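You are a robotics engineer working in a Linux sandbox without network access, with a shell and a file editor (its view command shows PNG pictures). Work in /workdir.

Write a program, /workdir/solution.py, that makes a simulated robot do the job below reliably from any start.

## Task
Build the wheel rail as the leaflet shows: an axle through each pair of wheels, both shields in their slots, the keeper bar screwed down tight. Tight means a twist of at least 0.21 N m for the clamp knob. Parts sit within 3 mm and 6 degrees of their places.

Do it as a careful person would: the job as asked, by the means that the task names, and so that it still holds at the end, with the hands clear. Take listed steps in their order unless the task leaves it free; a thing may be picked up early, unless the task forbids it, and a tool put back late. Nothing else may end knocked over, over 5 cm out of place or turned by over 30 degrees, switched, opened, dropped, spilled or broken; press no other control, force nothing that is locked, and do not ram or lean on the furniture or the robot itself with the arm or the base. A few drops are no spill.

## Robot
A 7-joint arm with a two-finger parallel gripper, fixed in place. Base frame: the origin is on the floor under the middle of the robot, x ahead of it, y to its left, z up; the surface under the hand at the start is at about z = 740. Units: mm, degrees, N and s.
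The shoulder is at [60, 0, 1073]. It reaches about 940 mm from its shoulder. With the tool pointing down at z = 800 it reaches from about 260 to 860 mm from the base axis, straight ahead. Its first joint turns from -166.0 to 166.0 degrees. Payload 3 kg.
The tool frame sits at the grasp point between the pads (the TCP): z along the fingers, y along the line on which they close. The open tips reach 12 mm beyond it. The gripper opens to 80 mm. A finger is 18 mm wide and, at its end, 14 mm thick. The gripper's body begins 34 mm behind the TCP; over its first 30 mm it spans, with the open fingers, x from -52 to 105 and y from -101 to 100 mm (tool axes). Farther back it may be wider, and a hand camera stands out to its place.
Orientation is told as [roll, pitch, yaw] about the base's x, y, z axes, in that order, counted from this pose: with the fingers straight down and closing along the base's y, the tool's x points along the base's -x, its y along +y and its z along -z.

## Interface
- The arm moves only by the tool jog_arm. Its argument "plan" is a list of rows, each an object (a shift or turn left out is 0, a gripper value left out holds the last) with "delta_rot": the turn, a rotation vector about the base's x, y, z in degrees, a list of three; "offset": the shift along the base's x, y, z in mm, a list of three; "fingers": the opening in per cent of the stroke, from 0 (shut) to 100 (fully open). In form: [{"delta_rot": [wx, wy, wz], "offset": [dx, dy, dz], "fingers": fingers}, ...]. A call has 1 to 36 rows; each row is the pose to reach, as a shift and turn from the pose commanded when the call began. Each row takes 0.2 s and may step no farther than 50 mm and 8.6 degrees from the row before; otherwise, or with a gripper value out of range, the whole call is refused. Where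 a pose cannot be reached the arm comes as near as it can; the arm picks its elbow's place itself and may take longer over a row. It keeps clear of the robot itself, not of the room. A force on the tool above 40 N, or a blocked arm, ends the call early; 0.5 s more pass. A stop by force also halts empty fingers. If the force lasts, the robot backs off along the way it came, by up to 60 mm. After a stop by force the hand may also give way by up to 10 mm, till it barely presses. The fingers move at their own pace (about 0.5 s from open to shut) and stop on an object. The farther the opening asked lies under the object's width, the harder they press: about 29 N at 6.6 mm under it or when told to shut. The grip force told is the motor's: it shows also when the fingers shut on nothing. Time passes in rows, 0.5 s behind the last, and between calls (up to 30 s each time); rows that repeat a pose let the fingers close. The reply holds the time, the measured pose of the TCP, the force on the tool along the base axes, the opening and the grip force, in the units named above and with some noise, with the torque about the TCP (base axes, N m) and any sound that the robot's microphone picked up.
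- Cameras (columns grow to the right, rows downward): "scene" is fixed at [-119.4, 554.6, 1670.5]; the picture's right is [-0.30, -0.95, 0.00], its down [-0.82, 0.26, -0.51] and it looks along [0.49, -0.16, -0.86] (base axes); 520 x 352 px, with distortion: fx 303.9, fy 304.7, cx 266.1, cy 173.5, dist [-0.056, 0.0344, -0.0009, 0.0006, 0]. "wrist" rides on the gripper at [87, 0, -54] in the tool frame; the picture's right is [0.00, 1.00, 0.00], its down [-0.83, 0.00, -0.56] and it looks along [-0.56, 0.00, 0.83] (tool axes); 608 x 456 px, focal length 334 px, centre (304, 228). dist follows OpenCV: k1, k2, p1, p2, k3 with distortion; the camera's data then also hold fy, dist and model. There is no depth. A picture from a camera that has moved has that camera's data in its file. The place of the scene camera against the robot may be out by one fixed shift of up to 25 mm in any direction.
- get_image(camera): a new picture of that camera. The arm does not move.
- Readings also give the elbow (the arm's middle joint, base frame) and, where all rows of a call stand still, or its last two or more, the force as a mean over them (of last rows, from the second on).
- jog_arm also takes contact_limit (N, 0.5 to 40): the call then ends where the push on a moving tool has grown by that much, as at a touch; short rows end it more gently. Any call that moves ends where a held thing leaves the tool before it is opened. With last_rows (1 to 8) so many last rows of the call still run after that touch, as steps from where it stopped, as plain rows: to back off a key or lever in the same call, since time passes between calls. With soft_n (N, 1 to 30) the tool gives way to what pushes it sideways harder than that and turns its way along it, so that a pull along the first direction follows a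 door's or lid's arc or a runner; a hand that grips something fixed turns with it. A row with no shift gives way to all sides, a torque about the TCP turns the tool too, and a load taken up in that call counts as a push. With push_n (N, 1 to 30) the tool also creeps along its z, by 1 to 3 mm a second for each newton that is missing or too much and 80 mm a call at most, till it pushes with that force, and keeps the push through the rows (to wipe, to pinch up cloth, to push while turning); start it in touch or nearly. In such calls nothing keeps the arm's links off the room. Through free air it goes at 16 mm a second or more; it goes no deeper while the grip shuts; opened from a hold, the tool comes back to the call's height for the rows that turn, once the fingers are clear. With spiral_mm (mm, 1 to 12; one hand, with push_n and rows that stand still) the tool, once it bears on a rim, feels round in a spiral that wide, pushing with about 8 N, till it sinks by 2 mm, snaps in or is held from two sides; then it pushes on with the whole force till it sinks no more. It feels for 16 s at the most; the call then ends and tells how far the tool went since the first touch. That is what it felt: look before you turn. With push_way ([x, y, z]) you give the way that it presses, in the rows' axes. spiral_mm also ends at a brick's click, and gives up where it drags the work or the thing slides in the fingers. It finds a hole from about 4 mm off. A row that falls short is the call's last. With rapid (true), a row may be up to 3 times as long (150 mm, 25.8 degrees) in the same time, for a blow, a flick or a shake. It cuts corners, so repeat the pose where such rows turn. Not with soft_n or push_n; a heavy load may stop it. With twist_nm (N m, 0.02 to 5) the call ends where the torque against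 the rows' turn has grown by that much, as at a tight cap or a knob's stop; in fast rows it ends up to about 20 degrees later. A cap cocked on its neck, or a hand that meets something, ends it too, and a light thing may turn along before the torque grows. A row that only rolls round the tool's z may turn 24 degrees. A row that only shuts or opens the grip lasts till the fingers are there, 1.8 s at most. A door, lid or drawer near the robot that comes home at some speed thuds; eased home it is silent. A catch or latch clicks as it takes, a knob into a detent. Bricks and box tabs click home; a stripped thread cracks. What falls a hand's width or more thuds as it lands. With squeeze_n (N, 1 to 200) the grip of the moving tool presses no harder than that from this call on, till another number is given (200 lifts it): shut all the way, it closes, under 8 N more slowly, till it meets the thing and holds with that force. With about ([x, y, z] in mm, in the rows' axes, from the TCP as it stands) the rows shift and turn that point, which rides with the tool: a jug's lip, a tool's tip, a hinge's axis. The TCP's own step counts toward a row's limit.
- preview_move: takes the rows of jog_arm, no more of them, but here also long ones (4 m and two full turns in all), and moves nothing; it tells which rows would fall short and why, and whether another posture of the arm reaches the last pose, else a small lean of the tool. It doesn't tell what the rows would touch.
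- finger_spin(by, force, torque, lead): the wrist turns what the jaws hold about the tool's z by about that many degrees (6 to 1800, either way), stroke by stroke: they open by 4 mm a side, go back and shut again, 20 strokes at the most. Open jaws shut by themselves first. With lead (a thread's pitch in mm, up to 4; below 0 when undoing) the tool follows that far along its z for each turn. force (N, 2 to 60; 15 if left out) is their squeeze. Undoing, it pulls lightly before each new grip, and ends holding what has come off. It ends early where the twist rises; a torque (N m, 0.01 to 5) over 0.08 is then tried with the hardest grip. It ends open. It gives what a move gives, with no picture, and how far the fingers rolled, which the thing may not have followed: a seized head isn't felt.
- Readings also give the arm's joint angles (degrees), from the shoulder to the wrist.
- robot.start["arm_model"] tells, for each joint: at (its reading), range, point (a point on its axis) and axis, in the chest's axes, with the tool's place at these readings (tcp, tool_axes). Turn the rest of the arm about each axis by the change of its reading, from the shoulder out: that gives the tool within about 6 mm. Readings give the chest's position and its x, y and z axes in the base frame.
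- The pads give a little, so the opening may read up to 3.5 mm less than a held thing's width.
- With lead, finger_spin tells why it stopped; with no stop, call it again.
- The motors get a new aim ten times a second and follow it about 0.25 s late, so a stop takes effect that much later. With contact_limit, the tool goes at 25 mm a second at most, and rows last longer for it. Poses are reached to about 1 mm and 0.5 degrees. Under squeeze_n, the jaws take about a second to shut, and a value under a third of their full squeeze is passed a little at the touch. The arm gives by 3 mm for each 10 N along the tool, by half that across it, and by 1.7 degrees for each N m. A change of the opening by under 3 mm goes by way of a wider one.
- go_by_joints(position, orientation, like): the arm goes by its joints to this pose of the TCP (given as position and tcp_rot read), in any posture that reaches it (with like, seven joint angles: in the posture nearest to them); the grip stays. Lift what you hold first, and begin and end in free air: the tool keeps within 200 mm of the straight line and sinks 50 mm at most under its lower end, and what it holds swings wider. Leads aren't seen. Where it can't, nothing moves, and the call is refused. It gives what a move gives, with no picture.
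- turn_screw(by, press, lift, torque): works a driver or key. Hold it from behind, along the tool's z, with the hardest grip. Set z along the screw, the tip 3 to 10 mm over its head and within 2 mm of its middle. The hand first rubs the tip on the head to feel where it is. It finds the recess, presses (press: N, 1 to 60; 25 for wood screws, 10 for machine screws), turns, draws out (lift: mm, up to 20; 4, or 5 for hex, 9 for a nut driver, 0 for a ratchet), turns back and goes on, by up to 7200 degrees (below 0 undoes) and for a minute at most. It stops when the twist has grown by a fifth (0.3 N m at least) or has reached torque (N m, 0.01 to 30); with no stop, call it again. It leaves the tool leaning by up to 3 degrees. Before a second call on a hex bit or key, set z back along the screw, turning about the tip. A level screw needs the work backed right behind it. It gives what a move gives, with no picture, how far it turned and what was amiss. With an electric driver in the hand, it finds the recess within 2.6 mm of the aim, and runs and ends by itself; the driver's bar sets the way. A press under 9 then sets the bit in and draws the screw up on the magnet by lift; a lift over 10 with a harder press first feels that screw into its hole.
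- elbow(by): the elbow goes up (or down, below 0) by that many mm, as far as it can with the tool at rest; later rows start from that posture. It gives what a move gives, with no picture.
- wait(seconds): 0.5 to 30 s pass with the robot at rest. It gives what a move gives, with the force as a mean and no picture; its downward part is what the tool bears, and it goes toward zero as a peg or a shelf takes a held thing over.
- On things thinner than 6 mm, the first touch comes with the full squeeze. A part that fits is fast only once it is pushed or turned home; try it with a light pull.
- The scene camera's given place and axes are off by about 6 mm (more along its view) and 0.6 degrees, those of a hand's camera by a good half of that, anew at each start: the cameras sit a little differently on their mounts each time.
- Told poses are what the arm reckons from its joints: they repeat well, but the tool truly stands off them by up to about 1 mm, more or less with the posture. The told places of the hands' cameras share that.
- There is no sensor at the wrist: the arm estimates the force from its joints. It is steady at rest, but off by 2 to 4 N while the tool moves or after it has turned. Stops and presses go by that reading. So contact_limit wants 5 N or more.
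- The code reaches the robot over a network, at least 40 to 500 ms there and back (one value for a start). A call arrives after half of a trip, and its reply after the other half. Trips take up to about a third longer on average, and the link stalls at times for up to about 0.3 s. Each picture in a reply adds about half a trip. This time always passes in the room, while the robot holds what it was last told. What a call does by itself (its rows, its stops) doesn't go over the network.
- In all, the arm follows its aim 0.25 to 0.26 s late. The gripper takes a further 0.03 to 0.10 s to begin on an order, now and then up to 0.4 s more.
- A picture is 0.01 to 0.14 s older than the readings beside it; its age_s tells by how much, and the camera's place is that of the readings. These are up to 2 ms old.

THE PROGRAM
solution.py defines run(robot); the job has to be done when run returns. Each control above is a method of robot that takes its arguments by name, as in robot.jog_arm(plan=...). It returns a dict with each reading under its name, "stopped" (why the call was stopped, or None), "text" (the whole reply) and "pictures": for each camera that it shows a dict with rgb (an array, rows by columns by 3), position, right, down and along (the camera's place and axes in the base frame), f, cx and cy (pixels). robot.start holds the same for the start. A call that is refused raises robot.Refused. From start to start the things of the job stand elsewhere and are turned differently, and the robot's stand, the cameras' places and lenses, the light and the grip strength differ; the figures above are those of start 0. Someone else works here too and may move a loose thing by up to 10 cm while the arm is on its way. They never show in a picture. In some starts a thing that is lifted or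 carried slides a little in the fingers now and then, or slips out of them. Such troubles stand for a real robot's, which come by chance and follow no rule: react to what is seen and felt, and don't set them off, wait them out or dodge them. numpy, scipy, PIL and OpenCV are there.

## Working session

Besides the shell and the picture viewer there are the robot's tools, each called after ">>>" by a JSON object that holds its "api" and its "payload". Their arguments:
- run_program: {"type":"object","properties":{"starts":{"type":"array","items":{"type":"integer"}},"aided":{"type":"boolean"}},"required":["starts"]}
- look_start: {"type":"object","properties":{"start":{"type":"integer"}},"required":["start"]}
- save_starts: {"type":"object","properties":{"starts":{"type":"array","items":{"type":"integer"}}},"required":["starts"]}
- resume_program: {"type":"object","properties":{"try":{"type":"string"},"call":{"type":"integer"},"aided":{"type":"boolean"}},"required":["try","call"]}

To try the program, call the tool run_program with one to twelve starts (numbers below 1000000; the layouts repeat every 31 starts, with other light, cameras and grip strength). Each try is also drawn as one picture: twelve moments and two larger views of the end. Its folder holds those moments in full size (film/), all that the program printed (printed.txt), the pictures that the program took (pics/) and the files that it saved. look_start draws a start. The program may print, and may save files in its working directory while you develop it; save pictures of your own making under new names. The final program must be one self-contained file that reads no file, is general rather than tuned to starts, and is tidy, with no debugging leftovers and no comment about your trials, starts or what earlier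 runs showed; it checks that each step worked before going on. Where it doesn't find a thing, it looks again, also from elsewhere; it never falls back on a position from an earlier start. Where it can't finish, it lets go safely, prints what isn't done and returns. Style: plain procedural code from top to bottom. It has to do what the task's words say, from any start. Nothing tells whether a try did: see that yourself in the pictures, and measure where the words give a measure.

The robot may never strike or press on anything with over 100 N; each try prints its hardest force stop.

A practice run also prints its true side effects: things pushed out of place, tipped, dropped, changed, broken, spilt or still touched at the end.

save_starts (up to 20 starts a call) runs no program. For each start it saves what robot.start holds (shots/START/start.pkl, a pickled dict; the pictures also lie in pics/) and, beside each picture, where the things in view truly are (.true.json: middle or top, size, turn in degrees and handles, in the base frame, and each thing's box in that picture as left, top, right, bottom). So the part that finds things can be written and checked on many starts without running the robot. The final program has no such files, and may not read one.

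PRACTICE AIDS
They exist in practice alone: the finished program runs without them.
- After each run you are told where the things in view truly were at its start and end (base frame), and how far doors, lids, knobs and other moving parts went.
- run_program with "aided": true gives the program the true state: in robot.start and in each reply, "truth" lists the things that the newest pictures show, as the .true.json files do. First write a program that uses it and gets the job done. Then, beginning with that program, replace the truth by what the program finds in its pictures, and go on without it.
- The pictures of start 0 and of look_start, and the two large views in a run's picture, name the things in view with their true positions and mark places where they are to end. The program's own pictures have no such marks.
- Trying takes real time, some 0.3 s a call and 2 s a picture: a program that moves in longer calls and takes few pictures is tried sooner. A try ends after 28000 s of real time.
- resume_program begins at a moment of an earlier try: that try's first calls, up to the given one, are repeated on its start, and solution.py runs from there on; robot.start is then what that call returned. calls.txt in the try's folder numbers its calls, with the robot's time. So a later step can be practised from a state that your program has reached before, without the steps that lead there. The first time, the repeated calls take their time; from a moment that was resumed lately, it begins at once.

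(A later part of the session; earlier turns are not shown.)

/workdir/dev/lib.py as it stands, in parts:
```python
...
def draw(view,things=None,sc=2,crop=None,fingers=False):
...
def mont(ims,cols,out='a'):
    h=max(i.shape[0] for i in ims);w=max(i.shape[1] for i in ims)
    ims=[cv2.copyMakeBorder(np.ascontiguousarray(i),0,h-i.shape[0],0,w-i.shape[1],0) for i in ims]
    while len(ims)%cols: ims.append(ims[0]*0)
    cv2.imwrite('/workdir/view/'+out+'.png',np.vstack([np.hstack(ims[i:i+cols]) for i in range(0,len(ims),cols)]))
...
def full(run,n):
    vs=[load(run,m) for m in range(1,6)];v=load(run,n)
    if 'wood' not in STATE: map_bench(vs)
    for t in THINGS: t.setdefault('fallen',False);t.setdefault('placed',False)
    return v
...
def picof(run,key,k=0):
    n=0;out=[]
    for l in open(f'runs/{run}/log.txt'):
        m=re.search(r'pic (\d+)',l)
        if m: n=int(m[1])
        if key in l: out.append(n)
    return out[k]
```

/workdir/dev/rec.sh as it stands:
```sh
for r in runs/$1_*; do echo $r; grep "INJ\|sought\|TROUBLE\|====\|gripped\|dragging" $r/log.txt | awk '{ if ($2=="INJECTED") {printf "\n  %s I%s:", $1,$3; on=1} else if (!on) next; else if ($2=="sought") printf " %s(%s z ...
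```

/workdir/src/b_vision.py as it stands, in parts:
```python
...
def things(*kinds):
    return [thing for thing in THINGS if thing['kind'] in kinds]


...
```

>>> {"api": "run_program", "payload": {"starts": [0,2,4,10,13,14,17,18]}}

```text
start 0: the program ran to its end; ended at 247 s after 101 calls; force stops 0; side effects: none; picture: runs/037_start0/film.png
truly, at the start (base frame, mm): wheel rail frame middle [472.0, 481.0, 764.0], turned -40.0 degrees; rail wheel middle [56.0, 639.0, 779.0], turned -61.0 degrees; rail wheel middle [99.0, 562.0, 779.0], turned -61.0 degrees; rail wheel middle [110.0, 669.0, 779.0], turned -61.0 degrees; rail wheel middle [153.0, 593.0, 779.0], turned -61.0 degrees; rail wheel middle [164.0, 700.0, 779.0], turned -61.0 degrees; rail wheel middle [207.0, 623.0, 779.0], turned -61.0 degrees; rail wheel middle [218.0, 730.0, 779.0], turned -61.0 degrees; rail wheel middle [261.0, 653.0, 779.0], turned -61.0 degrees; steel axle middle [594.0, 249.0, 766.0], turned -43.0 degrees; steel axle middle [626.0, 219.0, 766.0], turned -43.0 degrees; steel axle middle [658.0, 189.0, 766.0], turned -43.0 degrees; steel axle middle [691.0, 159.0, 766.0], turned -43.0 degrees; side shield middle [287.0, 287.0, 768.0], turned -45.0 degrees; side shield middle [317.0, 317.0, 768.0], turned -45.0 degrees; keeper bar middle [392.0, 389.0, 759.0], turned 140.0 degrees
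truly, at the end (base frame, mm): wheel rail frame middle [472.0, 481.0, 764.0], turned -40.0 degrees; rail wheel middle [56.0, 639.0, 779.0], turned -61.0 degrees; rail wheel middle [99.0, 562.0, 779.0], turned -61.0 degrees; rail wheel middle [110.0, 669.0, 779.0], turned -61.0 degrees; rail wheel middle [153.0, 593.0, 779.0], turned -61.0 degrees; rail wheel middle [164.0, 700.0, 779.0], turned -61.0 degrees; rail wheel middle [207.0, 623.0, 779.0], turned -61.0 degrees; rail wheel middle [218.0, 730.0, 779.0], turned -61.0 degrees; rail wheel middle [261.0, 653.0, 779.0], turned -61.0 degrees; steel axle middle [594.0, 249.0, 766.0], turned -43.0 degrees; steel axle middle [626.0, 219.0, 766.0], turned -43.0 degrees; steel axle middle [658.0, 189.0, 766.0], turned -43.0 degrees; steel axle middle [691.0, 159.0, 766.0], turned -43.0 degrees; side shield middle [287.0, 287.0, 768.0], turned -45.0 degrees; side shield middle [317.0, 317.0, 768.0], turned -45.0 degrees; keeper bar middle [473.0, 481.0, 787.0], turned 140.0 degrees
Trouble: the knob has slipped out of the fingers.
Trouble: the hand cannot get at the knob.
Trouble: the frame is not where it should be.
Trouble: the hand cannot get at the knob.
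Trouble: the hand cannot get at the knob.
FAILED 16

start 2: the program ran to its end; ended at 221 s after 111 calls; force stops 0; side effects: none; picture: runs/037_start2/film.png
truly, at the start (base frame, mm): wheel rail frame middle [524.0, 416.0, 764.0], turned 140.0 degrees; rail wheel middle [120.0, 554.0, 779.0], turned -45.0 degrees; rail wheel middle [182.0, 492.0, 779.0], turned -45.0 degrees; rail wheel middle [164.0, 598.0, 779.0], turned -45.0 degrees; rail wheel middle [226.0, 536.0, 779.0], turned -45.0 degrees; rail wheel middle [207.0, 642.0, 779.0], turned -45.0 degrees; rail wheel middle [270.0, 580.0, 779.0], turned -45.0 degrees; rail wheel middle [251.0, 686.0, 779.0], turned -45.0 degrees; rail wheel middle [313.0, 624.0, 779.0], turned -45.0 degrees; steel axle middle [762.0, 260.0, 766.0], turned -58.0 degrees; steel axle middle [785.0, 223.0, 766.0], turned -58.0 degrees; steel axle middle [809.0, 186.0, 766.0], turned -58.0 degrees; steel axle middle [832.0, 148.0, 766.0], turned -58.0 degrees; side shield middle [329.0, 270.0, 768.0], turned -42.0 degrees; side shield middle [357.0, 301.0, 768.0], turned -42.0 degrees; keeper bar middle [386.0, 334.0, 764.0], turned -42.0 degrees
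truly, at the end (base frame, mm): wheel rail frame middle [524.0, 416.0, 764.0], turned 140.0 degrees; rail wheel middle [120.0, 554.0, 779.0], turned -45.0 degrees; rail wheel middle [182.0, 492.0, 779.0], turned -45.0 degrees; rail wheel middle [164.0, 598.0, 779.0], turned -45.0 degrees; rail wheel middle [226.0, 536.0, 779.0], turned -45.0 degrees; rail wheel middle [207.0, 642.0, 779.0], turned -45.0 degrees; rail wheel middle [270.0, 580.0, 779.0], turned -45.0 degrees; rail wheel middle [251.0, 686.0, 779.0], turned -45.0 degrees; rail wheel middle [313.0, 624.0, 779.0], turned -45.0 degrees; steel axle middle [762.0, 260.0, 766.0], turned -58.0 degrees; steel axle middle [785.0, 223.0, 766.0], turned -58.0 degrees; steel axle middle [809.0, 186.0, 766.0], turned -58.0 degrees; steel axle middle [832.0, 148.0, 766.0], turned -58.0 degrees; side shield middle [329.0, 270.0, 768.0], turned -42.0 degrees; side shield middle [357.0, 301.0, 768.0], turned -42.0 degrees; keeper bar middle [524.0, 415.0, 787.0], turned -40.0 degrees
Trouble: the knob has slipped out of the fingers.
Trouble: the knob has slipped out of the fingers.

start 4: the program ran to its end; ended at 411 s after 163 calls; force stops 0; side effects: none; picture: runs/037_start4/film.png
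truly, at the start (base frame, mm): wheel rail frame middle [571.0, 461.0, 764.0], turned -39.0 degrees; rail wheel middle [184.0, 682.0, 779.0], turned -49.0 degrees; rail wheel middle [241.0, 616.0, 779.0], turned -49.0 degrees; rail wheel middle [231.0, 723.0, 779.0], turned -49.0 degrees; rail wheel middle [288.0, 656.0, 779.0], turned -49.0 degrees; rail wheel middle [278.0, 763.0, 779.0], turned -49.0 degrees; rail wheel middle [335.0, 697.0, 779.0], turned -49.0 degrees; rail wheel middle [325.0, 804.0, 779.0], turned -49.0 degrees; rail wheel middle [382.0, 737.0, 779.0], turned -49.0 degrees; steel axle middle [688.0, 238.0, 766.0], turned -45.0 degrees; steel axle middle [720.0, 207.0, 766.0], turned -45.0 degrees; steel axle middle [751.0, 176.0, 766.0], turned -45.0 degrees; steel axle middle [782.0, 145.0, 766.0], turned -45.0 degrees; side shield middle [341.0, 280.0, 768.0], turned -43.0 degrees; side shield middle [369.0, 311.0, 768.0], turned -43.0 degrees; keeper bar middle [399.0, 343.0, 764.0], turned -43.0 degrees
truly, at the end (base frame, mm): wheel rail frame middle [571.0, 461.0, 764.0], turned -39.0 degrees; rail wheel middle [184.0, 682.0, 779.0], turned -49.0 degrees; rail wheel middle [241.0, 616.0, 779.0], turned -49.0 degrees; rail wheel middle [288.0, 656.0, 779.0], turned -49.0 degrees; rail wheel middle [382.0, 737.0, 779.0], turned -49.0 degrees; steel axle middle [688.0, 238.0, 766.0], turned -45.0 degrees; steel axle middle [720.0, 207.0, 766.0], turned -45.0 degrees; steel axle middle [751.0, 176.0, 766.0], turned -45.0 degrees; steel axle middle [782.0, 144.0, 766.0], turned -45.0 degrees; side shield middle [341.0, 280.0, 768.0], turned -43.0 degrees; side shield middle [369.0, 311.0, 768.0], turned -43.0 degrees; keeper bar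 middle [571.0, 461.0, 787.0], turned -39.0 degrees; clamp knob middle [708.0, 348.0, 790.0], turned 51.0 degrees; clamp knob middle [433.0, 573.0, 790.0], turned -129.0 degrees; axle board middle [700.0, 156.0, 753.0], turned -45.0 degrees; leaflet middle [709.0, 613.0, 873.0], turned -49.0 degrees
Trouble: the knob has slipped out of the fingers.
Trouble: the knob has slipped out of the fingers.

start 10: the program ran to its end; ended at 378 s after 171 calls; force stops 3, the hardest at 40 N; side effects: none; picture: runs/037_start10/film.png
truly, at the start (base frame, mm): wheel rail frame middle [451.0, 398.0, 764.0], turned -48.0 degrees; rail wheel middle [68.0, 545.0, 779.0], turned -20.0 degrees; rail wheel middle [150.0, 515.0, 779.0], turned -20.0 degrees; rail wheel middle [89.0, 603.0, 779.0], turned -20.0 degrees; rail wheel middle [171.0, 573.0, 779.0], turned -20.0 degrees; rail wheel middle [110.0, 662.0, 779.0], turned -20.0 degrees; rail wheel middle [193.0, 632.0, 779.0], turned -20.0 degrees; rail wheel middle [131.0, 720.0, 779.0], turned -20.0 degrees; rail wheel middle [214.0, 690.0, 779.0], turned -20.0 degrees; steel axle middle [729.0, 203.0, 766.0], turned -39.0 degrees; steel axle middle [763.0, 175.0, 766.0], turned -39.0 degrees; steel axle middle [798.0, 148.0, 766.0], turned -39.0 degrees; steel axle middle [832.0, 120.0, 766.0], turned -39.0 degrees; side shield middle [269.0, 213.0, 768.0], turned -44.0 degrees; side shield middle [298.0, 243.0, 768.0], turned -44.0 degrees; keeper bar middle [329.0, 275.0, 764.0], turned -44.0 degrees
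truly, at the end (base frame, mm): wheel rail frame middle [451.0, 398.0, 764.0], turned -48.0 degrees; rail wheel middle [68.0, 545.0, 779.0], turned -20.0 degrees; rail wheel middle [150.0, 515.0, 779.0], turned -20.0 degrees; rail wheel middle [89.0, 603.0, 779.0], turned -20.0 degrees; rail wheel middle [171.0, 573.0, 779.0], turned -20.0 degrees; rail wheel middle [110.0, 662.0, 779.0], turned -20.0 degrees; rail wheel middle [193.0, 632.0, 779.0], turned -20.0 degrees; rail wheel middle [131.0, 720.0, 779.0], turned -20.0 degrees; rail wheel middle [214.0, 690.0, 779.0], turned -20.0 degrees; steel axle middle [729.0, 203.0, 766.0], turned -39.0 degrees; steel axle middle [763.0, 175.0, 766.0], turned -39.0 degrees; steel axle middle [798.0, 148.0, 766.0], turned -39.0 degrees; steel axle middle [832.0, 120.0, 766.0], turned -39.0 degrees; side shield middle [269.0, 213.0, 768.0], turned -44.0 degrees; side shield middle [299.0, 244.0, 768.0], turned -44.0 degrees; keeper bar middle [451.0, 398.0, 787.0], turned -48.0 degrees
Trouble: the knob has slipped out of the fingers.
Trouble: the knob does not go onto its stud.
Trouble: the knob is not where it should be.
Trouble: a move fell short (out of reach).
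Trouble: a move fell short (out of reach).
FAILED 16

start 13: the program ran to its end; ended at 306 s after 130 calls; force stops 0; side effects: none; picture: runs/037_start13/film.png
truly, at the start (base frame, mm): wheel rail frame middle [590.0, 418.0, 764.0], turned -49.0 degrees; rail wheel middle [157.0, 607.0, 779.0], turned -40.0 degrees; rail wheel middle [224.0, 550.0, 779.0], turned -40.0 degrees; rail wheel middle [197.0, 654.0, 779.0], turned -40.0 degrees; rail wheel middle [264.0, 597.0, 779.0], turned -40.0 degrees; rail wheel middle [237.0, 701.0, 779.0], turned -40.0 degrees; rail wheel middle [304.0, 644.0, 779.0], turned -40.0 degrees; rail wheel middle [277.0, 749.0, 779.0], turned -40.0 degrees; rail wheel middle [344.0, 692.0, 779.0], turned -40.0 degrees; steel axle middle [780.0, 252.0, 766.0], turned -36.0 degrees; steel axle middle [815.0, 226.0, 766.0], turned -36.0 degrees; steel axle middle [851.0, 200.0, 766.0], turned -36.0 degrees; steel axle middle [886.0, 173.0, 766.0], turned -36.0 degrees; side shield middle [362.0, 307.0, 768.0], turned -53.0 degrees; side shield middle [396.0, 332.0, 768.0], turned -53.0 degrees; keeper bar middle [431.0, 358.0, 764.0], turned -53.0 degrees
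truly, at the end (base frame, mm): wheel rail frame middle [590.0, 418.0, 764.0], turned -49.0 degrees; rail wheel middle [157.0, 607.0, 779.0], turned -40.0 degrees; rail wheel middle [224.0, 550.0, 779.0], turned -40.0 degrees; rail wheel middle [197.0, 654.0, 779.0], turned -40.0 degrees; rail wheel middle [264.0, 597.0, 779.0], turned -40.0 degrees; rail wheel middle [237.0, 701.0, 779.0], turned -40.0 degrees; rail wheel middle [304.0, 644.0, 779.0], turned -40.0 degrees; rail wheel middle [277.0, 749.0, 779.0], turned -40.0 degrees; rail wheel middle [344.0, 692.0, 779.0], turned -40.0 degrees; steel axle middle [780.0, 252.0, 766.0], turned -36.0 degrees; steel axle middle [815.0, 226.0, 766.0], turned -36.0 degrees; steel axle middle [851.0, 200.0, 766.0], turned -36.0 degrees; steel axle middle [886.0, 173.0, 766.0], turned -36.0 degrees; side shield middle [362.0, 307.0, 768.0], turned -53.0 degrees; side shield middle [396.0, 332.0, 768.0], turned -53.0 degrees; keeper bar middle [590.0, 417.0, 787.0], turned -49.0 degrees
Trouble: the knob has slipped out of the fingers.
Trouble: the knob has slipped out of the fingers.
Trouble: the fingers did not get the knob.

start 14: the program ran to its end; ended at 260 s after 123 calls; force stops 0; side effects: none; picture: runs/037_start14/film.png
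truly, at the start (base frame, mm): wheel rail frame middle [503.0, 434.0, 764.0], turned 132.0 degrees; rail wheel middle [119.0, 582.0, 779.0], turned -52.0 degrees; rail wheel middle [173.0, 512.0, 779.0], turned -52.0 degrees; rail wheel middle [168.0, 620.0, 779.0], turned -52.0 degrees; rail wheel middle [222.0, 551.0, 779.0], turned -52.0 degrees; rail wheel middle [216.0, 658.0, 779.0], turned -52.0 degrees; rail wheel middle [271.0, 589.0, 779.0], turned -52.0 degrees; rail wheel middle [265.0, 697.0, 779.0], turned -52.0 degrees; rail wheel middle [319.0, 627.0, 779.0], turned -52.0 degrees; steel axle middle [706.0, 259.0, 766.0], turned -47.0 degrees; steel axle middle [736.0, 227.0, 766.0], turned -47.0 degrees; steel axle middle [766.0, 194.0, 766.0], turned -47.0 degrees; steel axle middle [796.0, 162.0, 766.0], turned -47.0 degrees; side shield middle [370.0, 277.0, 768.0], turned -47.0 degrees; side shield middle [401.0, 306.0, 768.0], turned -47.0 degrees; keeper bar middle [433.0, 336.0, 764.0], turned -47.0 degrees
truly, at the end (base frame, mm): wheel rail frame middle [502.0, 434.0, 764.0], turned 132.0 degrees; rail wheel middle [119.0, 582.0, 779.0], turned -52.0 degrees; rail wheel middle [173.0, 512.0, 779.0], turned -52.0 degrees; rail wheel middle [168.0, 620.0, 779.0], turned -52.0 degrees; rail wheel middle [222.0, 551.0, 779.0], turned -52.0 degrees; rail wheel middle [216.0, 658.0, 779.0], turned -52.0 degrees; rail wheel middle [271.0, 589.0, 779.0], turned -52.0 degrees; rail wheel middle [265.0, 697.0, 779.0], turned -52.0 degrees; rail wheel middle [319.0, 627.0, 779.0], turned -52.0 degrees; steel axle middle [706.0, 259.0, 766.0], turned -47.0 degrees; steel axle middle [736.0, 227.0, 766.0], turned -47.0 degrees; steel axle middle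 [766.0, 194.0, 766.0], turned -47.0 degrees; steel axle middle [796.0, 162.0, 766.0], turned -47.0 degrees; side shield middle [370.0, 277.0, 768.0], turned -47.0 degrees; side shield middle [401.0, 306.0, 768.0], turned -47.0 degrees; keeper bar middle [502.0, 434.0, 787.0], turned -48.0 degrees
Trouble: the knob has slipped out of the fingers.
Trouble: the knob has slipped out of the fingers.

start 17: the program ran to its end; ended at 279 s after 134 calls; force stops 0; side effects: none; picture: runs/037_start17/film.png
truly, at the start (base frame, mm): wheel rail frame middle [484.0, 479.0, 764.0], turned -59.0 degrees; rail wheel middle [100.0, 604.0, 779.0], turned -28.0 degrees; rail wheel middle [178.0, 562.0, 779.0], turned -28.0 degrees; rail wheel middle [207.0, 616.0, 779.0], turned -28.0 degrees; rail wheel middle [159.0, 713.0, 779.0], turned -28.0 degrees; rail wheel middle [237.0, 671.0, 779.0], turned -28.0 degrees; rail wheel middle [189.0, 767.0, 779.0], turned -28.0 degrees; rail wheel middle [266.0, 725.0, 779.0], turned -28.0 degrees; steel axle middle [790.0, 271.0, 766.0], turned -79.0 degrees; steel axle middle [799.0, 228.0, 766.0], turned -79.0 degrees; steel axle middle [807.0, 185.0, 766.0], turned -79.0 degrees; steel axle middle [815.0, 142.0, 766.0], turned -79.0 degrees; side shield middle [324.0, 302.0, 768.0], turned -47.0 degrees; side shield middle [354.0, 330.0, 768.0], turned -47.0 degrees; keeper bar middle [387.0, 360.0, 764.0], turned -47.0 degrees; clamp knob middle [643.0, 36.0, 751.0], turned 98.0 degrees
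truly, at the end (base frame, mm): wheel rail frame middle [484.0, 479.0, 764.0], turned -59.0 degrees; rail wheel middle [100.0, 604.0, 779.0], turned -28.0 degrees; rail wheel middle [178.0, 562.0, 779.0], turned -28.0 degrees; rail wheel middle [130.0, 658.0, 779.0], turned -28.0 degrees; rail wheel middle [207.0, 616.0, 779.0], turned -28.0 degrees; rail wheel middle [159.0, 713.0, 779.0], turned -28.0 degrees; rail wheel middle [237.0, 671.0, 779.0], turned -28.0 degrees; rail wheel middle [189.0, 767.0, 779.0], turned -28.0 degrees; rail wheel middle [266.0, 725.0, 779.0], turned -28.0 degrees; steel axle middle [790.0, 271.0, 766.0], turned -79.0 degrees; steel axle middle [799.0, 228.0, 766.0], turned -79.0 degrees; steel axle middle [807.0, 185.0, 766.0], turned -79.0 degrees; steel axle middle [815.0, 142.0, 766.0], turned -79.0 degrees; side shield middle [323.0, 301.0, 768.0], turned -47.0 degrees; side shield middle [354.0, 330.0, 768.0], turned -48.0 degrees; keeper bar middle [484.0, 479.0, 787.0], turned -59.0 degrees
Trouble: the knob has slipped out of the fingers.
Trouble: the knob has slipped out of the fingers.
Trouble: the knob does not go onto its stud.

start 18: the program ran to its end; ended at 259 s after 90 calls; force stops 0; side effects: none; picture: runs/037_start18/film.png
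truly, at the start (base frame, mm): wheel rail frame middle [469.0, 531.0, 764.0], turned -31.0 degrees; rail wheel middle [28.0, 710.0, 779.0], turned -67.0 degrees; rail wheel middle [63.0, 629.0, 779.0], turned -67.0 degrees; rail wheel middle [85.0, 735.0, 779.0], turned -67.0 degrees; rail wheel middle [120.0, 654.0, 779.0], turned -67.0 degrees; rail wheel middle [142.0, 759.0, 779.0], turned -67.0 degrees; rail wheel middle [177.0, 678.0, 779.0], turned -67.0 degrees; rail wheel middle [199.0, 784.0, 779.0], turned -67.0 degrees; rail wheel middle [234.0, 703.0, 779.0], turned -67.0 degrees; steel axle middle [618.0, 309.0, 766.0], turned -45.0 degrees; steel axle middle [649.0, 277.0, 766.0], turned -45.0 degrees; steel axle middle [680.0, 246.0, 766.0], turned -45.0 degrees; steel axle middle [711.0, 215.0, 766.0], turned -45.0 degrees; side shield middle [307.0, 344.0, 768.0], turned -41.0 degrees; side shield middle [334.0, 375.0, 768.0], turned -41.0 degrees; keeper bar middle [363.0, 409.0, 764.0], turned -41.0 degrees
truly, at the end (base frame, mm): wheel rail frame middle [469.0, 531.0, 764.0], turned -31.0 degrees; rail wheel middle [28.0, 710.0, 779.0], turned -67.0 degrees; rail wheel middle [63.0, 629.0, 779.0], turned -67.0 degrees; rail wheel middle [85.0, 735.0, 779.0], turned -67.0 degrees; rail wheel middle [120.0, 654.0, 779.0], turned -67.0 degrees; rail wheel middle [142.0, 759.0, 779.0], turned -67.0 degrees; rail wheel middle [177.0, 678.0, 779.0], turned -67.0 degrees; rail wheel middle [199.0, 784.0, 779.0], turned -67.0 degrees; rail wheel middle [234.0, 703.0, 779.0], turned -67.0 degrees; steel axle middle [618.0, 309.0, 766.0], turned -45.0 degrees; steel axle middle [649.0, 277.0, 766.0], turned -45.0 degrees; steel axle middle [680.0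, 246.0, 766.0], turned -45.0 degrees; steel axle middle [711.0, 215.0, 766.0], turned -45.0 degrees; side shield middle [307.0, 344.0, 768.0], turned -41.0 degrees; side shield middle [334.0, 375.0, 768.0], turned -41.0 degrees; keeper bar middle [470.0, 531.0, 787.0], turned -31.0 degrees
Trouble: the knob has slipped out of the fingers.
Trouble: the hand cannot get at the knob.
Trouble: the hand cannot get at the knob.
Trouble: the hand cannot get at the knob.
FAILED 16
```

```bash
cd /workdir; sh dev/rec.sh 037 400
```

```text
runs/037_start0

  100 I7: knob(T z760.5 r92.2 p-54.3) !hand-cannot-get-at g24.80T DONE

runs/037_start10

  80 I9: knob(T z752.0 r88.2 p-0.96) DRAG knob(T z752.0 r88.1 p-56.7) DRAG knob(T z752.6 r-89.6 p59.1) DRAG knob(T z752.1 r-89.1 p0.02) DRAG knob(T z752.3 r-88.3 p60.4) g25.00T !knob-does-not-go g24.70T DONE

runs/037_start13

  92 I9: knob(T z750.7 r2.73 p1.32) g24.60T DONE
  190 I6: knob(T z745.9 r-1.42 p1.40) g0.00T !fingers-did-not-get knob(T z746.2 r-0.22 p-0.86) g24.60T DONE

runs/037_start14

  79 I9: knob(T z770.4 r98.4 p-25.0) DRAG knob(T z760.0 r50.5 p-50.7) g25.10T DONE
  208 I4: knob(T z740.5 r-0.16 p-2.21) g24.80T DONE

runs/037_start17

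  82 I6: knob(T z740.0 r-1.38 p-0.36) g24.80T DONE
  148 I6: knob(T z752.9 r-90.4 p6.16) g25.20T !knob-does-not-go g24.60T DONE

runs/037_start18

  98 I5: knob(T z747.1 r0.58 p-1.36) !hand-cannot-get-at g24.90T DONE

runs/037_start2

  80 I6: knob(T z745.0 r-0.99 p-0.10) g24.80T DONE
  168 I8: knob(T z739.4 r0.18 p-1.46) g24.80T DONE

runs/037_start4

  98 I5: knob(T z738.5 r1.02 p1.16) g24.60T DONE
  176 I5: knob(T z751.4 r86.8 p-0.53) DRAG knob(T z763.0 r-177.1 p-1.26) g24.40F knob(T z750.6 r81.8 p-58.1) g24.60F knob(T z739.2 r-2.71 p-0.79) g24.80T DONE
```

```bash
cd /workdir; for s in 0 10 17 18; do echo == $s; sed -n '/DONE 14/,$p' runs/037_start$s/log.txt | grep "sought\|TROUBLE\|gripped\|====\|dragg\|lowered\|held knob\|40 N" | cut -c1-150; done;  cat > /tmp/t.py <<'EOF'
exec(open('dev/lib.py').read())
ims=[]
for run,key,k,d,kind in (('037_start0','cannot get',0,1,'knob'),('037_start18','cannot get',0,1,'knob'),('037_start10','dragging',0,0,'knob'),('037_start10','held knob',0,0,'knob'),('037_start17','held knob',1,0,'knob'),('037_start10','fell short',0,1,'knob')):
    n=picof(run,key,k)+d;print(n)
    v=full(run,n);ims.append(draw(v,things(kind),1))
mont(ims,3)
EOF
python /tmp/t.py
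```

```text
== 0
81 ==== DONE 14 keeper
98 gripped knob 24.80 [-0.05 -0.37 -0.18] [619.4 -2.48 762.1 64.3 -0.02 -0.04] True
109 TROUBLE the knob has slipped out of the fingers [654.0 216.7 882.0 -179.9 0.00 -82.5] 0.00
120 sought knob True [694.2 181.0 760.5 92.2 -54.3 -94.6]
120 TROUBLE the hand cannot get at the knob [681.3 293.6 907.5 -158.0 -24.2 -169.2] 80.00
145 gripped knob 24.80 [-0.37 0.11 -0.10] [796.7 19.8 761.5 67.8 9.27 -3.91] True
152 held knob 0.63 [-0.22 0.05 -1.22] [0.01 0.00 0.02]
157 lowered 0 6.64
163 ==== DONE 15 knob
175 TROUBLE the frame is not where it should be [693.5 250.0 918.9 -159.5 -14.2 -169.2] 80.00
215 sought knob True [694.1 180.7 761.1 92.8 -60.5 -96.1]
215 TROUBLE the hand cannot get at the knob [693.5 249.7 917.8 -159.2 -13.9 -169.5] 80.00
235 sought knob True [694.2 180.9 760.3 92.9 -61.3 -96.0]
235 TROUBLE the hand cannot get at the knob [693.7 250.1 918.2 -159.4 -14.2 -169.3] 80.00
235 ==== FAILED 16 knob
== 10
67 ==== DONE 14 keeper
78 gripped knob 24.40 [0.22 -0.36 -0.23] [442.5 -0.99 763.2 23.1 0.02 -0.09] True
87 TROUBLE the knob has slipped out of the fingers [514.3 235.2 882.0 -180.0 0.00 -95.7] 0.00
94 sought knob True [547.7 198.4 752.0 88.2 -0.96 135.2]
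94 dragging [556.5 207.1 778.8 180.0 0.00 -44.8] [37.7 -24.5 0.03]
118     . 12 {'contact_limit': 20} [580.8 192.6 777.6] [-13.6 10.2 1.87] [0.05 -0.05 -0.00] [-0.2, -1.5, 0.1] -0.07 0.00 0.00 [20, 31, 0, 124, 0, 24, 
123     . 21  [586.0 141.3 926.7] [-0.11 -0.70 0.43] [0.13 -0.13 -0.08] [0.4, 0.8, 0.3] 0.17 79.40 0.10 [21, 20, -11, 111, 21, 69, -26] ['stops so far
125     . 6  [648.2 240.7 926.4] [-0.45 0.03 -0.47] [-0.05 -0.13 0.11] [2.2, -0.3, -0.3] 0.13 79.40 0.00 [30, 41, -11, 77, 6, 88, -3] ['stops so far: 
127     . 6  [534.8 267.2 925.2] [-0.24 -0.35 -0.28] [0.16 -0.03 0.07] [3.1, 0.7, -0.4] -0.16 79.40 0.10 [47, 20, -14, 112, -11, 67, 20] ['stops so fa
127 sought knob True [569.6 182.8 752.0 88.1 -56.7 138.5]
127 dragging [578.0 191.9 778.7 180.0 0.00 -41.5] [6.17 19.0 -0.00]
144     . 21  [577.9 191.2 803.5] [-0.10 -0.66 -0.19] [-0.15 0.13 0.10] [-0.3, 0.3, -0.3] -0.05 0.00 32.20 [18, 27, 1, 126, -1, 27, -117] ['stops so f
146     . 6 {'contact_limit': 9} [578.7 192.3 781.9] [0.70 0.44 0.21] [-0.15 0.13 -0.00] [0.4, -0.4, 0.9] 0.12 0.00 32.30 [18, 30, 1, 125, -1, 24, -11
148     . 15 {'contact_limit': 7} [578.7 192.7 777.4] [0.70 0.84 23.7] [-0.07 0.07 -0.00] [-0.7, 0.5, -0.1] -0.10 0.00 31.90 [18, 31, 1, 124, -1, 24, 
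149     . 2  [578.7 192.3 777.4] [0.00 -0.40 3.00] [0.09 -0.35 0.10] [-1.0, -0.8, 5.4] -0.10 0.00 31.80 [18, 31, 1, 125, -1, 23, -116] ['stops so far:
150     . 5 {'contact_limit': 20} [581.4 196.6 777.6] [-3.47 -15.0 2.30] [0.06 -0.10 0.07] [0.9, -1.1, -0.2] 0.01 0.00 0.10 [19, 31, 1, 124, -2, 24, -
155     . 21  [605.1 124.6 926.3] [-0.47 -0.24 0.03] [-0.05 0.00 0.14] [1.2, 1.3, 0.7] 0.29 80.00 0.00 [18, 22, -11, 108, 20, 70, -26] ['stops so far:
157     . 6  [671.4 221.1 926.7] [-0.79 0.30 -0.17] [0.17 0.06 -0.02] [2.5, 0.7, 1.7] 0.16 80.00 0.00 [27, 44, -11, 71, 7, 90, -3] ['stops so far: 2, 
159     . 6  [559.9 252.5 925.5] [0.09 0.09 0.02] [-0.06 0.01 -0.08] [5.4, 1.9, 1.0] -0.19 80.00 0.10 [45, 23, -14, 108, -11, 68, 19] ['stops so far: 
159 sought knob True [571.7 186.6 752.6 -89.6 59.1 -43.0]
159 dragging [580.2 195.5 778.7 180.0 0.00 137.0] [42.8 -13.8 0.03]
178     . 14  [579.4 195.7 803.5] [-0.84 0.19 -0.22] [0.07 -0.07 -0.13] [3.6, 2.2, 1.5] 0.31 0.00 31.10 [38, 28, -16, 125, 17, 28, 51] ['stops so far:
180     . 6 {'contact_limit': 9} [580.5 195.5 781.5] [0.26 -0.01 -0.22] [0.07 -0.07 -0.13] [-0.1, -0.6, 1.1] 0.05 0.00 32.20 [37, 32, -15, 124, 18, 26
182     . 15 {'contact_limit': 7} [580.4 195.7 777.4] [0.16 0.19 23.7] [0.07 -0.07 -0.13] [-0.5, 0.9, 0.2] -0.12 0.00 31.70 [37, 32, -15, 123, 18, 25,
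182     . 2  [580.6 195.8 777.4] [0.20 0.10 3.00] [0.07 -0.07 0.00] [-3.0, -0.4, 6.4] -0.14 0.00 31.30 [37, 32, -14, 123, 18, 25, 50] ['stops so far: 
184     . 12 {'contact_limit': 20} [593.8 191.5 777.6] [-29.5 9.58 2.27] [0.05 -0.05 0.10] [-0.1, 1.0, -0.8] 0.02 0.00 0.00 [36, 33, -14, 121, 18, 26,
188     . 15  [607.7 129.6 926.6] [-0.28 0.80 0.33] [-0.23 -0.08 -0.01] [-0.6, -1.1, -0.2] -0.12 80.00 0.00 [16, 23, -8, 107, 19, 70, -24] ['stops so 
190     . 6  [674.4 225.0 926.6] [0.30 -0.11 -0.27] [0.10 0.25 -0.02] [0.9, -1.5, -1.2] -0.12 80.00 0.00 [25, 45, -8, 69, 5, 91, -3] ['stops so far: 3
192     . 6  [561.7 256.2 925.0] [0.14 0.06 -0.48] [0.16 -0.04 -0.03] [2.6, -0.2, -2.8] -0.31 80.00 0.10 [45, 23, -14, 107, -10, 68, 19] ['stops so fa
192 sought knob True [586.0 183.3 752.1 -89.1 0.02 -42.9]
192 dragging [594.3 192.4 778.5 180.0 0.00 137.1] [13.4 -14.8 0.01]
205     . 14  [595.0 192.7 803.3] [0.65 0.33 -0.19] [-0.08 0.21 0.24] [0.7, 0.0, -0.9] -0.09 0.00 26.70 [36, 30, -15, 122, 15, 29, 51] ['stops so far:
207     . 6 {'contact_limit': 9} [594.6 192.1 782.0] [0.25 -0.27 0.51] [-0.08 0.21 0.24] [0.4, 0.6, 1.1] 0.08 0.00 25.70 [36, 33, -15, 121, 18, 27, 49
208     . 15 {'contact_limit': 7} [594.7 192.7 777.4] [0.35 0.33 23.9] [-0.08 0.21 0.24] [0.6, -0.5, -0.4] -0.04 0.00 26.20 [36, 34, -15, 121, 18, 27,
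209     . 2  [594.9 192.8 777.4] [0.20 0.10 3.00] [0.07 -0.07 -0.00] [-1.1, -1.4, 6.1] -0.04 0.00 27.20 [36, 34, -15, 121, 18, 27, 49] ['stops so far:
211     . 5 {'contact_limit': 20} [608.0 179.0 777.4] [-0.18 1.10 2.09] [0.20 -0.18 -0.40] [-4.9, 1.8, 6.4] 0.05 0.00 27.20 [34, 34, -15, 119, 19, 27,
215     . 15  [620.5 124.7 925.4] [-0.92 -0.29 -0.87] [0.13 0.08 -0.38] [-2.3, -0.6, -0.8] 0.04 79.60 0.10 [14, 25, -7, 104, 20, 71, -24] ['stops so f
217     . 6  [688.5 219.8 926.0] [-0.41 -0.54 -0.87] [0.03 -0.09 -0.31] [-1.5, -1.9, -1.5] -0.11 79.60 0.00 [24, 48, -8, 64, 5, 93, -2] ['stops so far
219     . 6  [577.1 252.9 925.3] [0.28 -0.08 -0.18] [0.09 -0.16 0.02] [0.3, -0.1, -1.4] -0.07 79.60 0.00 [44, 25, -15, 104, -10, 69, 18] ['stops so fa
219 sought knob True [599.1 170.4 752.3 -88.3 60.4 -41.2]
229     . 6  [645.6 186.2 911.5] [-0.31 -0.17 -0.37] [0.26 -0.23 0.17] [-0.8, -0.9, -1.0] -0.01 79.60 0.00 [27, 38, -12, 85, 6, 83, -4] ['stops so far
232     . 7  [626.9 199.1 881.7] [-0.16 -0.23 -0.30] [-0.14 -0.12 -0.02] [0.3, 0.6, -0.5] 0.03 40.60 0.00 [31, 57, -13, 59, -3, 111, -1] ['stops so fa
237     . 5 {'contact_limit': 12} [627.3 199.3 779.6] [-0.16 -0.22 -0.41] [0.14 0.15 -0.30] [0.4, -1.8, -0.7] -0.04 40.60 0.10 [29, 69, -11, 52, -2, 1
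239     . 6 {'contact_limit': 9} [614.2 188.8 765.5] [-0.08 -0.16 -0.41] [0.14 0.15 -0.30] [0.7, 1.0, 0.6] -0.16 40.60 0.10 [30, 66, -11, 61, -3, 101,
240     . 2 {'squeeze_n': 200} [615.1 189.4 768.0] [0.82 0.44 2.09] [-0.15 -0.12 -0.23] [0.6, 0.5, 2.9] -0.26 25.00 40.60 [30, 66, -11, 60, -3, 101, 0
240 gripped knob 25.00 [0.23 0.01 -0.39] [585.6 18.8 765.9 3.04 -17.1 47.2] True
242     . 4  [614.2 189.2 785.9] [-0.32 0.11 -0.64] [0.07 0.06 -0.18] [0.1, 2.3, -1.9] -0.05 25.00 40.70 [30, 63, -11, 62, -3, 102, 0] ['stops so far:
248     . 26  [342.2 525.7 881.4] [-0.53 -0.64 -0.60] [-0.04 -0.15 -0.15] [-7.2, -1.1, 0.1] -0.34 25.00 40.60 [21, 34, 34, 108, 18, 55, -120] ['stops 
248 held knob 0.41 [2.11 -0.02 2.92] [0.00 0.00 0.00]
249     . 4  [343.7 525.9 811.9] [-1.28 -0.68 -0.59] [-0.16 -0.01 0.04] [-5.3, -2.2, -0.1] -0.24 25.00 41.40 [23, 43, 32, 107, 15, 49, -121] ['stops s
250     . 8 {'contact_limit': 7} [345.9 527.1 811.7] [0.92 0.52 14.5] [-0.09 -0.03 -0.02] [-0.9, 0.9, 0.9] -0.01 24.70 40.90 [23, 43, 32, 106, 15, 49,
250 lowered 0 13.51
257     . 31 {'contact_limit': 14} [346.6 526.2 810.8] [1.62 -0.38 5.11] [0.10 0.01 -0.14] [3.1, -0.5, 9.8] 0.05 24.40 41.10 [23, 43, 32, 106, 15, 49,
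259     . 5 {'contact_limit': 7} [345.7 525.9 810.4] [0.72 -0.68 13.2] [0.13 0.11 -0.04] [-0.8, -1.1, 1.2] -0.04 24.30 40.90 [23, 43, 32, 106, 15, 49,
259 lowered 1.20 12.21
265     . 31 {'contact_limit': 14} [345.2 527.3 810.4] [0.22 0.72 4.71] [0.10 0.01 0.26] [2.9, -0.1, 11.8] -0.01 24.30 41.30 [23, 43, 33, 106, 14, 49,
267     . 5 {'contact_limit': 7} [344.7 527.5 810.7] [-0.28 0.92 13.5] [-0.09 -0.03 0.28] [0.6, -0.1, 1.5] 0.04 24.30 41.00 [23, 43, 33, 106, 14, 49, 
267 lowered 2 12.51
272     . 31 {'contact_limit': 14} [346.0 525.3 810.0] [1.02 -1.28 4.31] [-0.22 0.33 -0.04] [-0.1, -1.4, 1.0] 0.02 24.20 41.20 [22, 43, 33, 106, 14, 4
273     . 7 {'contact_limit': 7} [346.0 525.4 810.0] [1.02 -1.18 12.8] [-0.30 0.36 0.02] [1.0, -0.4, 1.0] -0.01 24.20 41.00 [22, 44, 33, 106, 14, 49, 
273 lowered 3 11.81
273 TROUBLE the knob does not go onto its stud [346.0 525.4 810.0 179.5 36.2 -18.6] 24.20
276     . 15  [431.1 160.7 881.6] [-0.34 0.31 -0.40] [0.23 -0.23 0.02] [-1.0, -0.1, -0.5] -0.11 24.20 41.00 [-15, 7, 28, 141, 31, 56, -146] ['stops so
276 held knob 0.42 [0.67 -0.02 0.92] [0.00 -0.00 -0.00]
278     . 5  [431.9 160.6 778.7] [-0.14 0.30 -0.75] [0.01 0.13 -0.04] [-1.2, -0.3, 0.4] -0.04 24.20 41.30 [-11, 25, 24, 139, 29, 42, -149] ['stops so 
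280     . 5 {'contact_limit': 7} [432.5 160.7 770.4] [0.46 0.40 -0.05] [0.01 0.13 -0.04] [0.7, 0.0, 0.7] 0.02 24.20 40.80 [-11, 26, 24, 138, 29, 41, -
280 lowered 0 -1.05
281     . 3  [432.4 160.7 770.4] [0.36 0.40 -0.05] [0.01 0.13 -0.04] [0.7, -0.2, 0.9] 0.01 35.20 0.10 [-11, 26, 24, 139, 29, 41, -149] ['stops so far:
282     . 3  [444.1 148.3 794.4] [-0.70 0.18 -0.30] [0.01 0.09 -0.03] [0.6, -0.3, -0.6] -0.06 35.20 0.10 [-12, 23, 23, 138, 27, 46, -149] ['stops so f
287     . 21  [467.9 191.2 911.7] [0.56 0.19 -0.17] [0.17 -0.14 -0.02] [6.3, 1.2, -0.9] -0.11 79.80 0.00 [6, 12, 18, 126, -3, 67, 3] ['stops so far: 3
290     . 10  [418.9 174.3 882.8] [0.39 -0.69 0.80] [-0.05 -0.27 -0.21] [4.6, 1.4, -1.5] -0.05 38.70 0.10 [6, -3, 20, 156, 2, 26, -49] ['stops so far:
292     . 5  [418.7 175.2 787.6] [-0.16 -0.06 -0.43] [-0.26 -0.03 0.27] [4.2, 1.6, 0.0] -0.09 38.70 0.00 [9, 15, 12, 154, -18, 11, -33] ['stops so far
294     . 6 {'contact_limit': 9} [418.6 175.6 765.8] [-0.29 0.38 -0.23] [-0.23 0.06 0.27] [0.2, 0.3, 0.5] -0.01 38.70 0.10 [13, 19, 8, 152, -21, 8, -3
295     . 2 {'squeeze_n': 200} [418.6 175.6 765.7] [-0.29 0.38 -0.33] [-0.23 0.06 0.27] [0.6, 2.0, 0.7] 0.03 24.70 40.80 [13, 19, 8, 152, -21, 8, -30]
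295 gripped knob 24.70 [0.28 -0.38 -0.22] [399.4 26.0 766.0 47.1 -0.11 -0.02] True
297     . 4  [418.8 175.1 785.5] [-0.00 -0.24 -0.43] [-0.16 0.04 0.19] [0.3, -1.3, -2.1] -0.14 24.70 40.90 [9, 15, 12, 154, -18, 11, -33] ['stops so f
301     . 18  [332.3 531.4 882.0] [-0.47 0.76 0.00] [0.12 0.01 0.23] [-0.8, -1.1, -1.3] -0.11 24.70 40.90 [27, 28, 37, 116, -25, 43, -82] ['stops so f
301 held knob 0.58 [-0.00 -0.05 -1.57] [0.00 0.01 -0.01]
303     . 4  [331.9 531.0 807.9] [0.43 -0.09 0.64] [0.11 0.00 -0.17] [-1.2, -0.8, -1.6] -0.19 24.70 40.70 [31, 37, 31, 115, -32, 36, -77] ['stops so f
304     . 8 {'contact_limit': 7} [330.9 531.3 799.3] [-0.57 0.21 7.34] [0.11 0.00 -0.27] [0.6, 0.5, 0.2] 0.13 24.70 41.00 [32, 38, 30, 114, -32, 35, -
304 lowered 0 6.34
307     . 8  [331.4 531.7 799.1] [0.33 0.18 -0.20] [-0.08 -0.06 0.50] [1.0, 0.7, 0.5] 0.12 24.70 41.30 [42, 35, 20, 115, -21, 32, -25] ['stops so far:
308     . 3  [331.4 531.7 799.2] [0.23 0.12 -0.04] [-0.06 -0.04 0.25] [1.1, 1.0, 0.3] 0.12 36.70 0.10 [42, 35, 20, 115, -21, 32, -25] ['stops so far: 
309     . 2  [332.3 530.6 800.8] [0.55 -0.45 0.11] [0.06 -0.10 0.12] [1.8, 1.3, 0.3] 0.07 36.70 0.00 [42, 34, 20, 115, -21, 32, -25] ['stops so far: 3
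309 ==== DONE 15 knob
313     . 16  [566.3 194.1 912.2] [0.32 -0.33 0.33] [0.34 0.13 -0.17] [2.6, 2.0, 0.2] 0.28 80.00 0.10 [18, 25, 3, 105, 0, 75, 0] ['stops so far: 3, th
313 TROUBLE the knob is not where it should be [566.3 194.1 912.2 179.6 -26.0 -159.1] 80.00
316     . 6  [557.4 118.2 926.6] [0.02 -0.34 0.33] [0.12 -0.14 -0.15] [1.9, 0.8, 0.5] 0.32 80.00 0.00 [5, 15, 3, 119, 16, 65, -24] ['stops so far: 3, 
318     . 6  [621.7 215.8 926.7] [-0.33 -0.04 -0.17] [-0.12 0.06 0.14] [3.4, 0.9, 0.8] 0.22 80.00 0.00 [18, 34, 3, 88, -1, 83, 1] ['stops so far: 3, t
319     . 6  [508.6 245.0 925.9] [-0.43 -0.15 0.42] [0.06 -0.06 -0.17] [3.6, 1.3, 0.4] 0.02 80.00 0.00 [30, 15, 2, 119, -17, 66, 25] ['stops so far: 3
319 sought knob True [523.2 183.4 752.3 -90.4 -1.36 -31.7]
329     . 6  [569.3 202.1 911.6] [0.57 -0.55 -0.27] [-0.04 0.09 0.00] [2.2, 3.7, -0.1] 0.22 80.00 0.10 [19, 26, 2, 104, -1, 76, 0] ['stops so far: 3, 
337     . 30  [520.1 183.4 881.9] [0.43 0.10 -0.10] [0.04 0.04 -0.30] [2.5, 0.5, -1.5] -0.08 43.00 0.10 [-52, 43, 59, 156, -14, -32, -209] ['stops so 
338     . 5 {'contact_limit': 12} [521.3 182.8 865.4] [1.48 -0.50 88.9] [-0.26 -0.20 0.20] [-1.3, 0.4, 0.1] -0.08 43.00 0.10 [-50, 45, 55, 155, -16, -
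340     . 5  [521.6 182.0 964.1] [1.78 -1.30 88.7] [-0.39 -0.04 0.33] [-1.2, 0.4, -1.3] -0.15 43.00 0.20 [-71, 31, 76, 157, -31, -20, -186] ['stops so
340 TROUBLE a move fell short (out of reach) [521.6 182.0 964.1 -158.2 -48.2 22.7] 43.00
342     . 2  [521.6 182.1 964.2] [0.00 0.10 0.10] [0.10 -0.07 0.07] [-0.1, -0.1, -0.9] -0.06 43.00 0.20 [-71, 31, 76, 157, -31, -20, -186] ['stops so 
350     . 29  [561.7 127.0 926.7] [0.54 0.23 0.43] [0.04 0.04 -0.06] [-1.3, 1.4, 3.8] 0.52 80.00 0.10 [-41, 25, 53, 118, -4, 64, -8] ['stops so far: 3
351     . 2  [560.8 126.6 950.4] [-0.52 -0.24 0.40] [-0.02 -0.10 0.08] [-2.0, -0.1, 0.1] 0.37 80.00 0.00 [-42, 23, 55, 117, -2, 67, -9] ['stops so far
354     . 6  [624.4 224.5 926.6] [-0.20 -0.36 -0.27] [0.16 -0.15 0.05] [-0.8, 1.6, 3.0] 0.48 80.00 0.00 [5, 36, 21, 86, -10, 84, 7] ['stops so far: 3,
356     . 6  [511.2 252.9 925.4] [-0.05 0.12 -0.08] [-0.06 0.01 0.14] [2.3, 1.5, 2.5] 0.26 80.00 0.10 [14, 17, 21, 117, -23, 68, 29] ['stops so far: 3
356 sought knob True [523.4 183.5 752.5 89.8 0.39 148.5]
366     . 6  [569.0 202.4 911.7] [0.09 -0.40 -0.17] [0.00 0.00 0.29] [0.5, 1.1, 1.6] 0.47 80.00 0.10 [3, 27, 20, 103, -8, 76, 6] ['stops so far: 3, th
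373     . 30  [519.5 183.9 882.5] [-0.35 0.43 0.50] [-0.16 0.04 -0.12] [-0.2, 0.4, -2.0] -0.02 43.00 0.00 [-48, 38, 53, 155, -24, -33, -197] ['stops s
375     . 5 {'contact_limit': 12} [521.2 182.6 857.3] [1.23 -0.78 80.5] [-0.62 -0.05 0.09] [-0.4, 0.7, 1.3] 0.07 43.00 0.00 [-48, 45, 53, 154, -18, -3
377     . 5  [520.9 182.8 947.6] [0.93 -0.58 80.3] [-0.66 0.04 0.19] [-0.7, 0.3, -0.2] -0.06 43.00 0.10 [-66, 31, 71, 157, -30, -22, -187] ['stops so 
377 TROUBLE a move fell short (out of reach) [520.9 182.8 947.6 -158.4 -47.5 23.0] 43.00
377 ==== FAILED 16 knob
378     . 2  [521.3 182.7 959.8] [0.40 -0.10 -0.20] [0.04 -0.09 -0.10] [-0.5, 0.5, 0.8] -0.10 43.00 0.10 [-70, 31, 75, 157, -32, -20, -185] ['stops so
== 17
69 ==== DONE 14 keeper
81 gripped knob 24.80 [-0.51 0.02 -0.10] [521.9 12.6 763.3 47.9 0.01 -0.10] True
88 TROUBLE the knob has slipped out of the fingers [570.8 285.2 882.2 -179.9 0.00 -89.1] 0.00
97 sought knob True [579.0 233.4 740.0 -1.38 -0.36 22.4]
120 gripped knob 24.80 [-0.01 -0.24 0.46] [569.0 24.3 762.7 57.5 -1.24 -0.67] True
125 held knob 0.53 [-0.00 0.04 -0.53] [0.00 0.00 -0.01]
129 lowered 0 6.54
134 ==== DONE 15 knob
147 gripped knob 24.80 [0.02 0.35 0.03] [584.8 3.57 762.6 34.9 0.02 -0.08] True
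154 TROUBLE the knob has slipped out of the fingers [638.9 135.1 881.9 179.9 0.20 -103.9] 0.00
178 sought knob True [577.5 38.7 752.9 -90.4 6.16 61.5]
208 gripped knob 25.20 [-0.04 -0.00 -0.17] [499.0 5.66 762.9 126.5 -31.4 -42.4] True
214 held knob 0.32 [1.91 0.01 2.63] [0.00 0.00 0.00]
217 lowered 0 12.07
226 lowered 1.20 12.37
233 lowered 2 12.37
241 lowered 3 12.07
241 TROUBLE the knob does not go onto its stud [587.5 322.9 811.0 -179.6 35.9 -28.3] 24.40
244 held knob 0.38 [-0.30 0.01 -0.42] [0.00 0.00 -0.00]
248 lowered 0 0.62
263 gripped knob 24.60 [-0.14 -0.14 0.24] [483.8 31.8 768.7 37.4 -0.08 -0.03] True
269 held knob 0.69 [0.00 -0.04 0.12] [-0.00 0.00 -0.01]
272 lowered 0 6.75
277 ==== DONE 16 knob
== 18
80 ==== DONE 14 keeper
96 gripped knob 24.90 [0.23 -0.26 0.23] [663.8 11.1 761.7 73.4 0.05 -0.02] True
105 TROUBLE the knob has slipped out of the fingers [657.8 293.9 881.7 -179.9 -0.10 -70.0] 0.00
135 sought knob True [687.5 227.3 747.1 0.58 -1.36 -20.2]
135 TROUBLE the hand cannot get at the knob [684.8 298.3 926.2 -159.4 -14.1 -165.3] 80.00
175 gripped knob 24.90 [0.08 0.19 -0.08] [762.9 32.8 761.7 46.9 0.01 -0.12] True
182 held knob 0.70 [-0.00 -0.05 -0.44] [0.00 0.00 -0.00]
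186 lowered 0 5.88
192 ==== DONE 15 knob
204 sought knob True [687.5 227.5 747.0 -0.29 -1.47 40.1]
204 TROUBLE the hand cannot get at the knob [685.7 297.6 926.1 -159.4 -14.1 -165.2] 80.00
236 sought knob True [687.5 227.3 747.3 -0.50 -1.06 40.1]
236 TROUBLE the hand cannot get at the knob [685.8 298.3 926.2 -159.4 -14.2 -165.4] 80.00
236 ==== FAILED 16 knob
20
23
19
34
34
47
```

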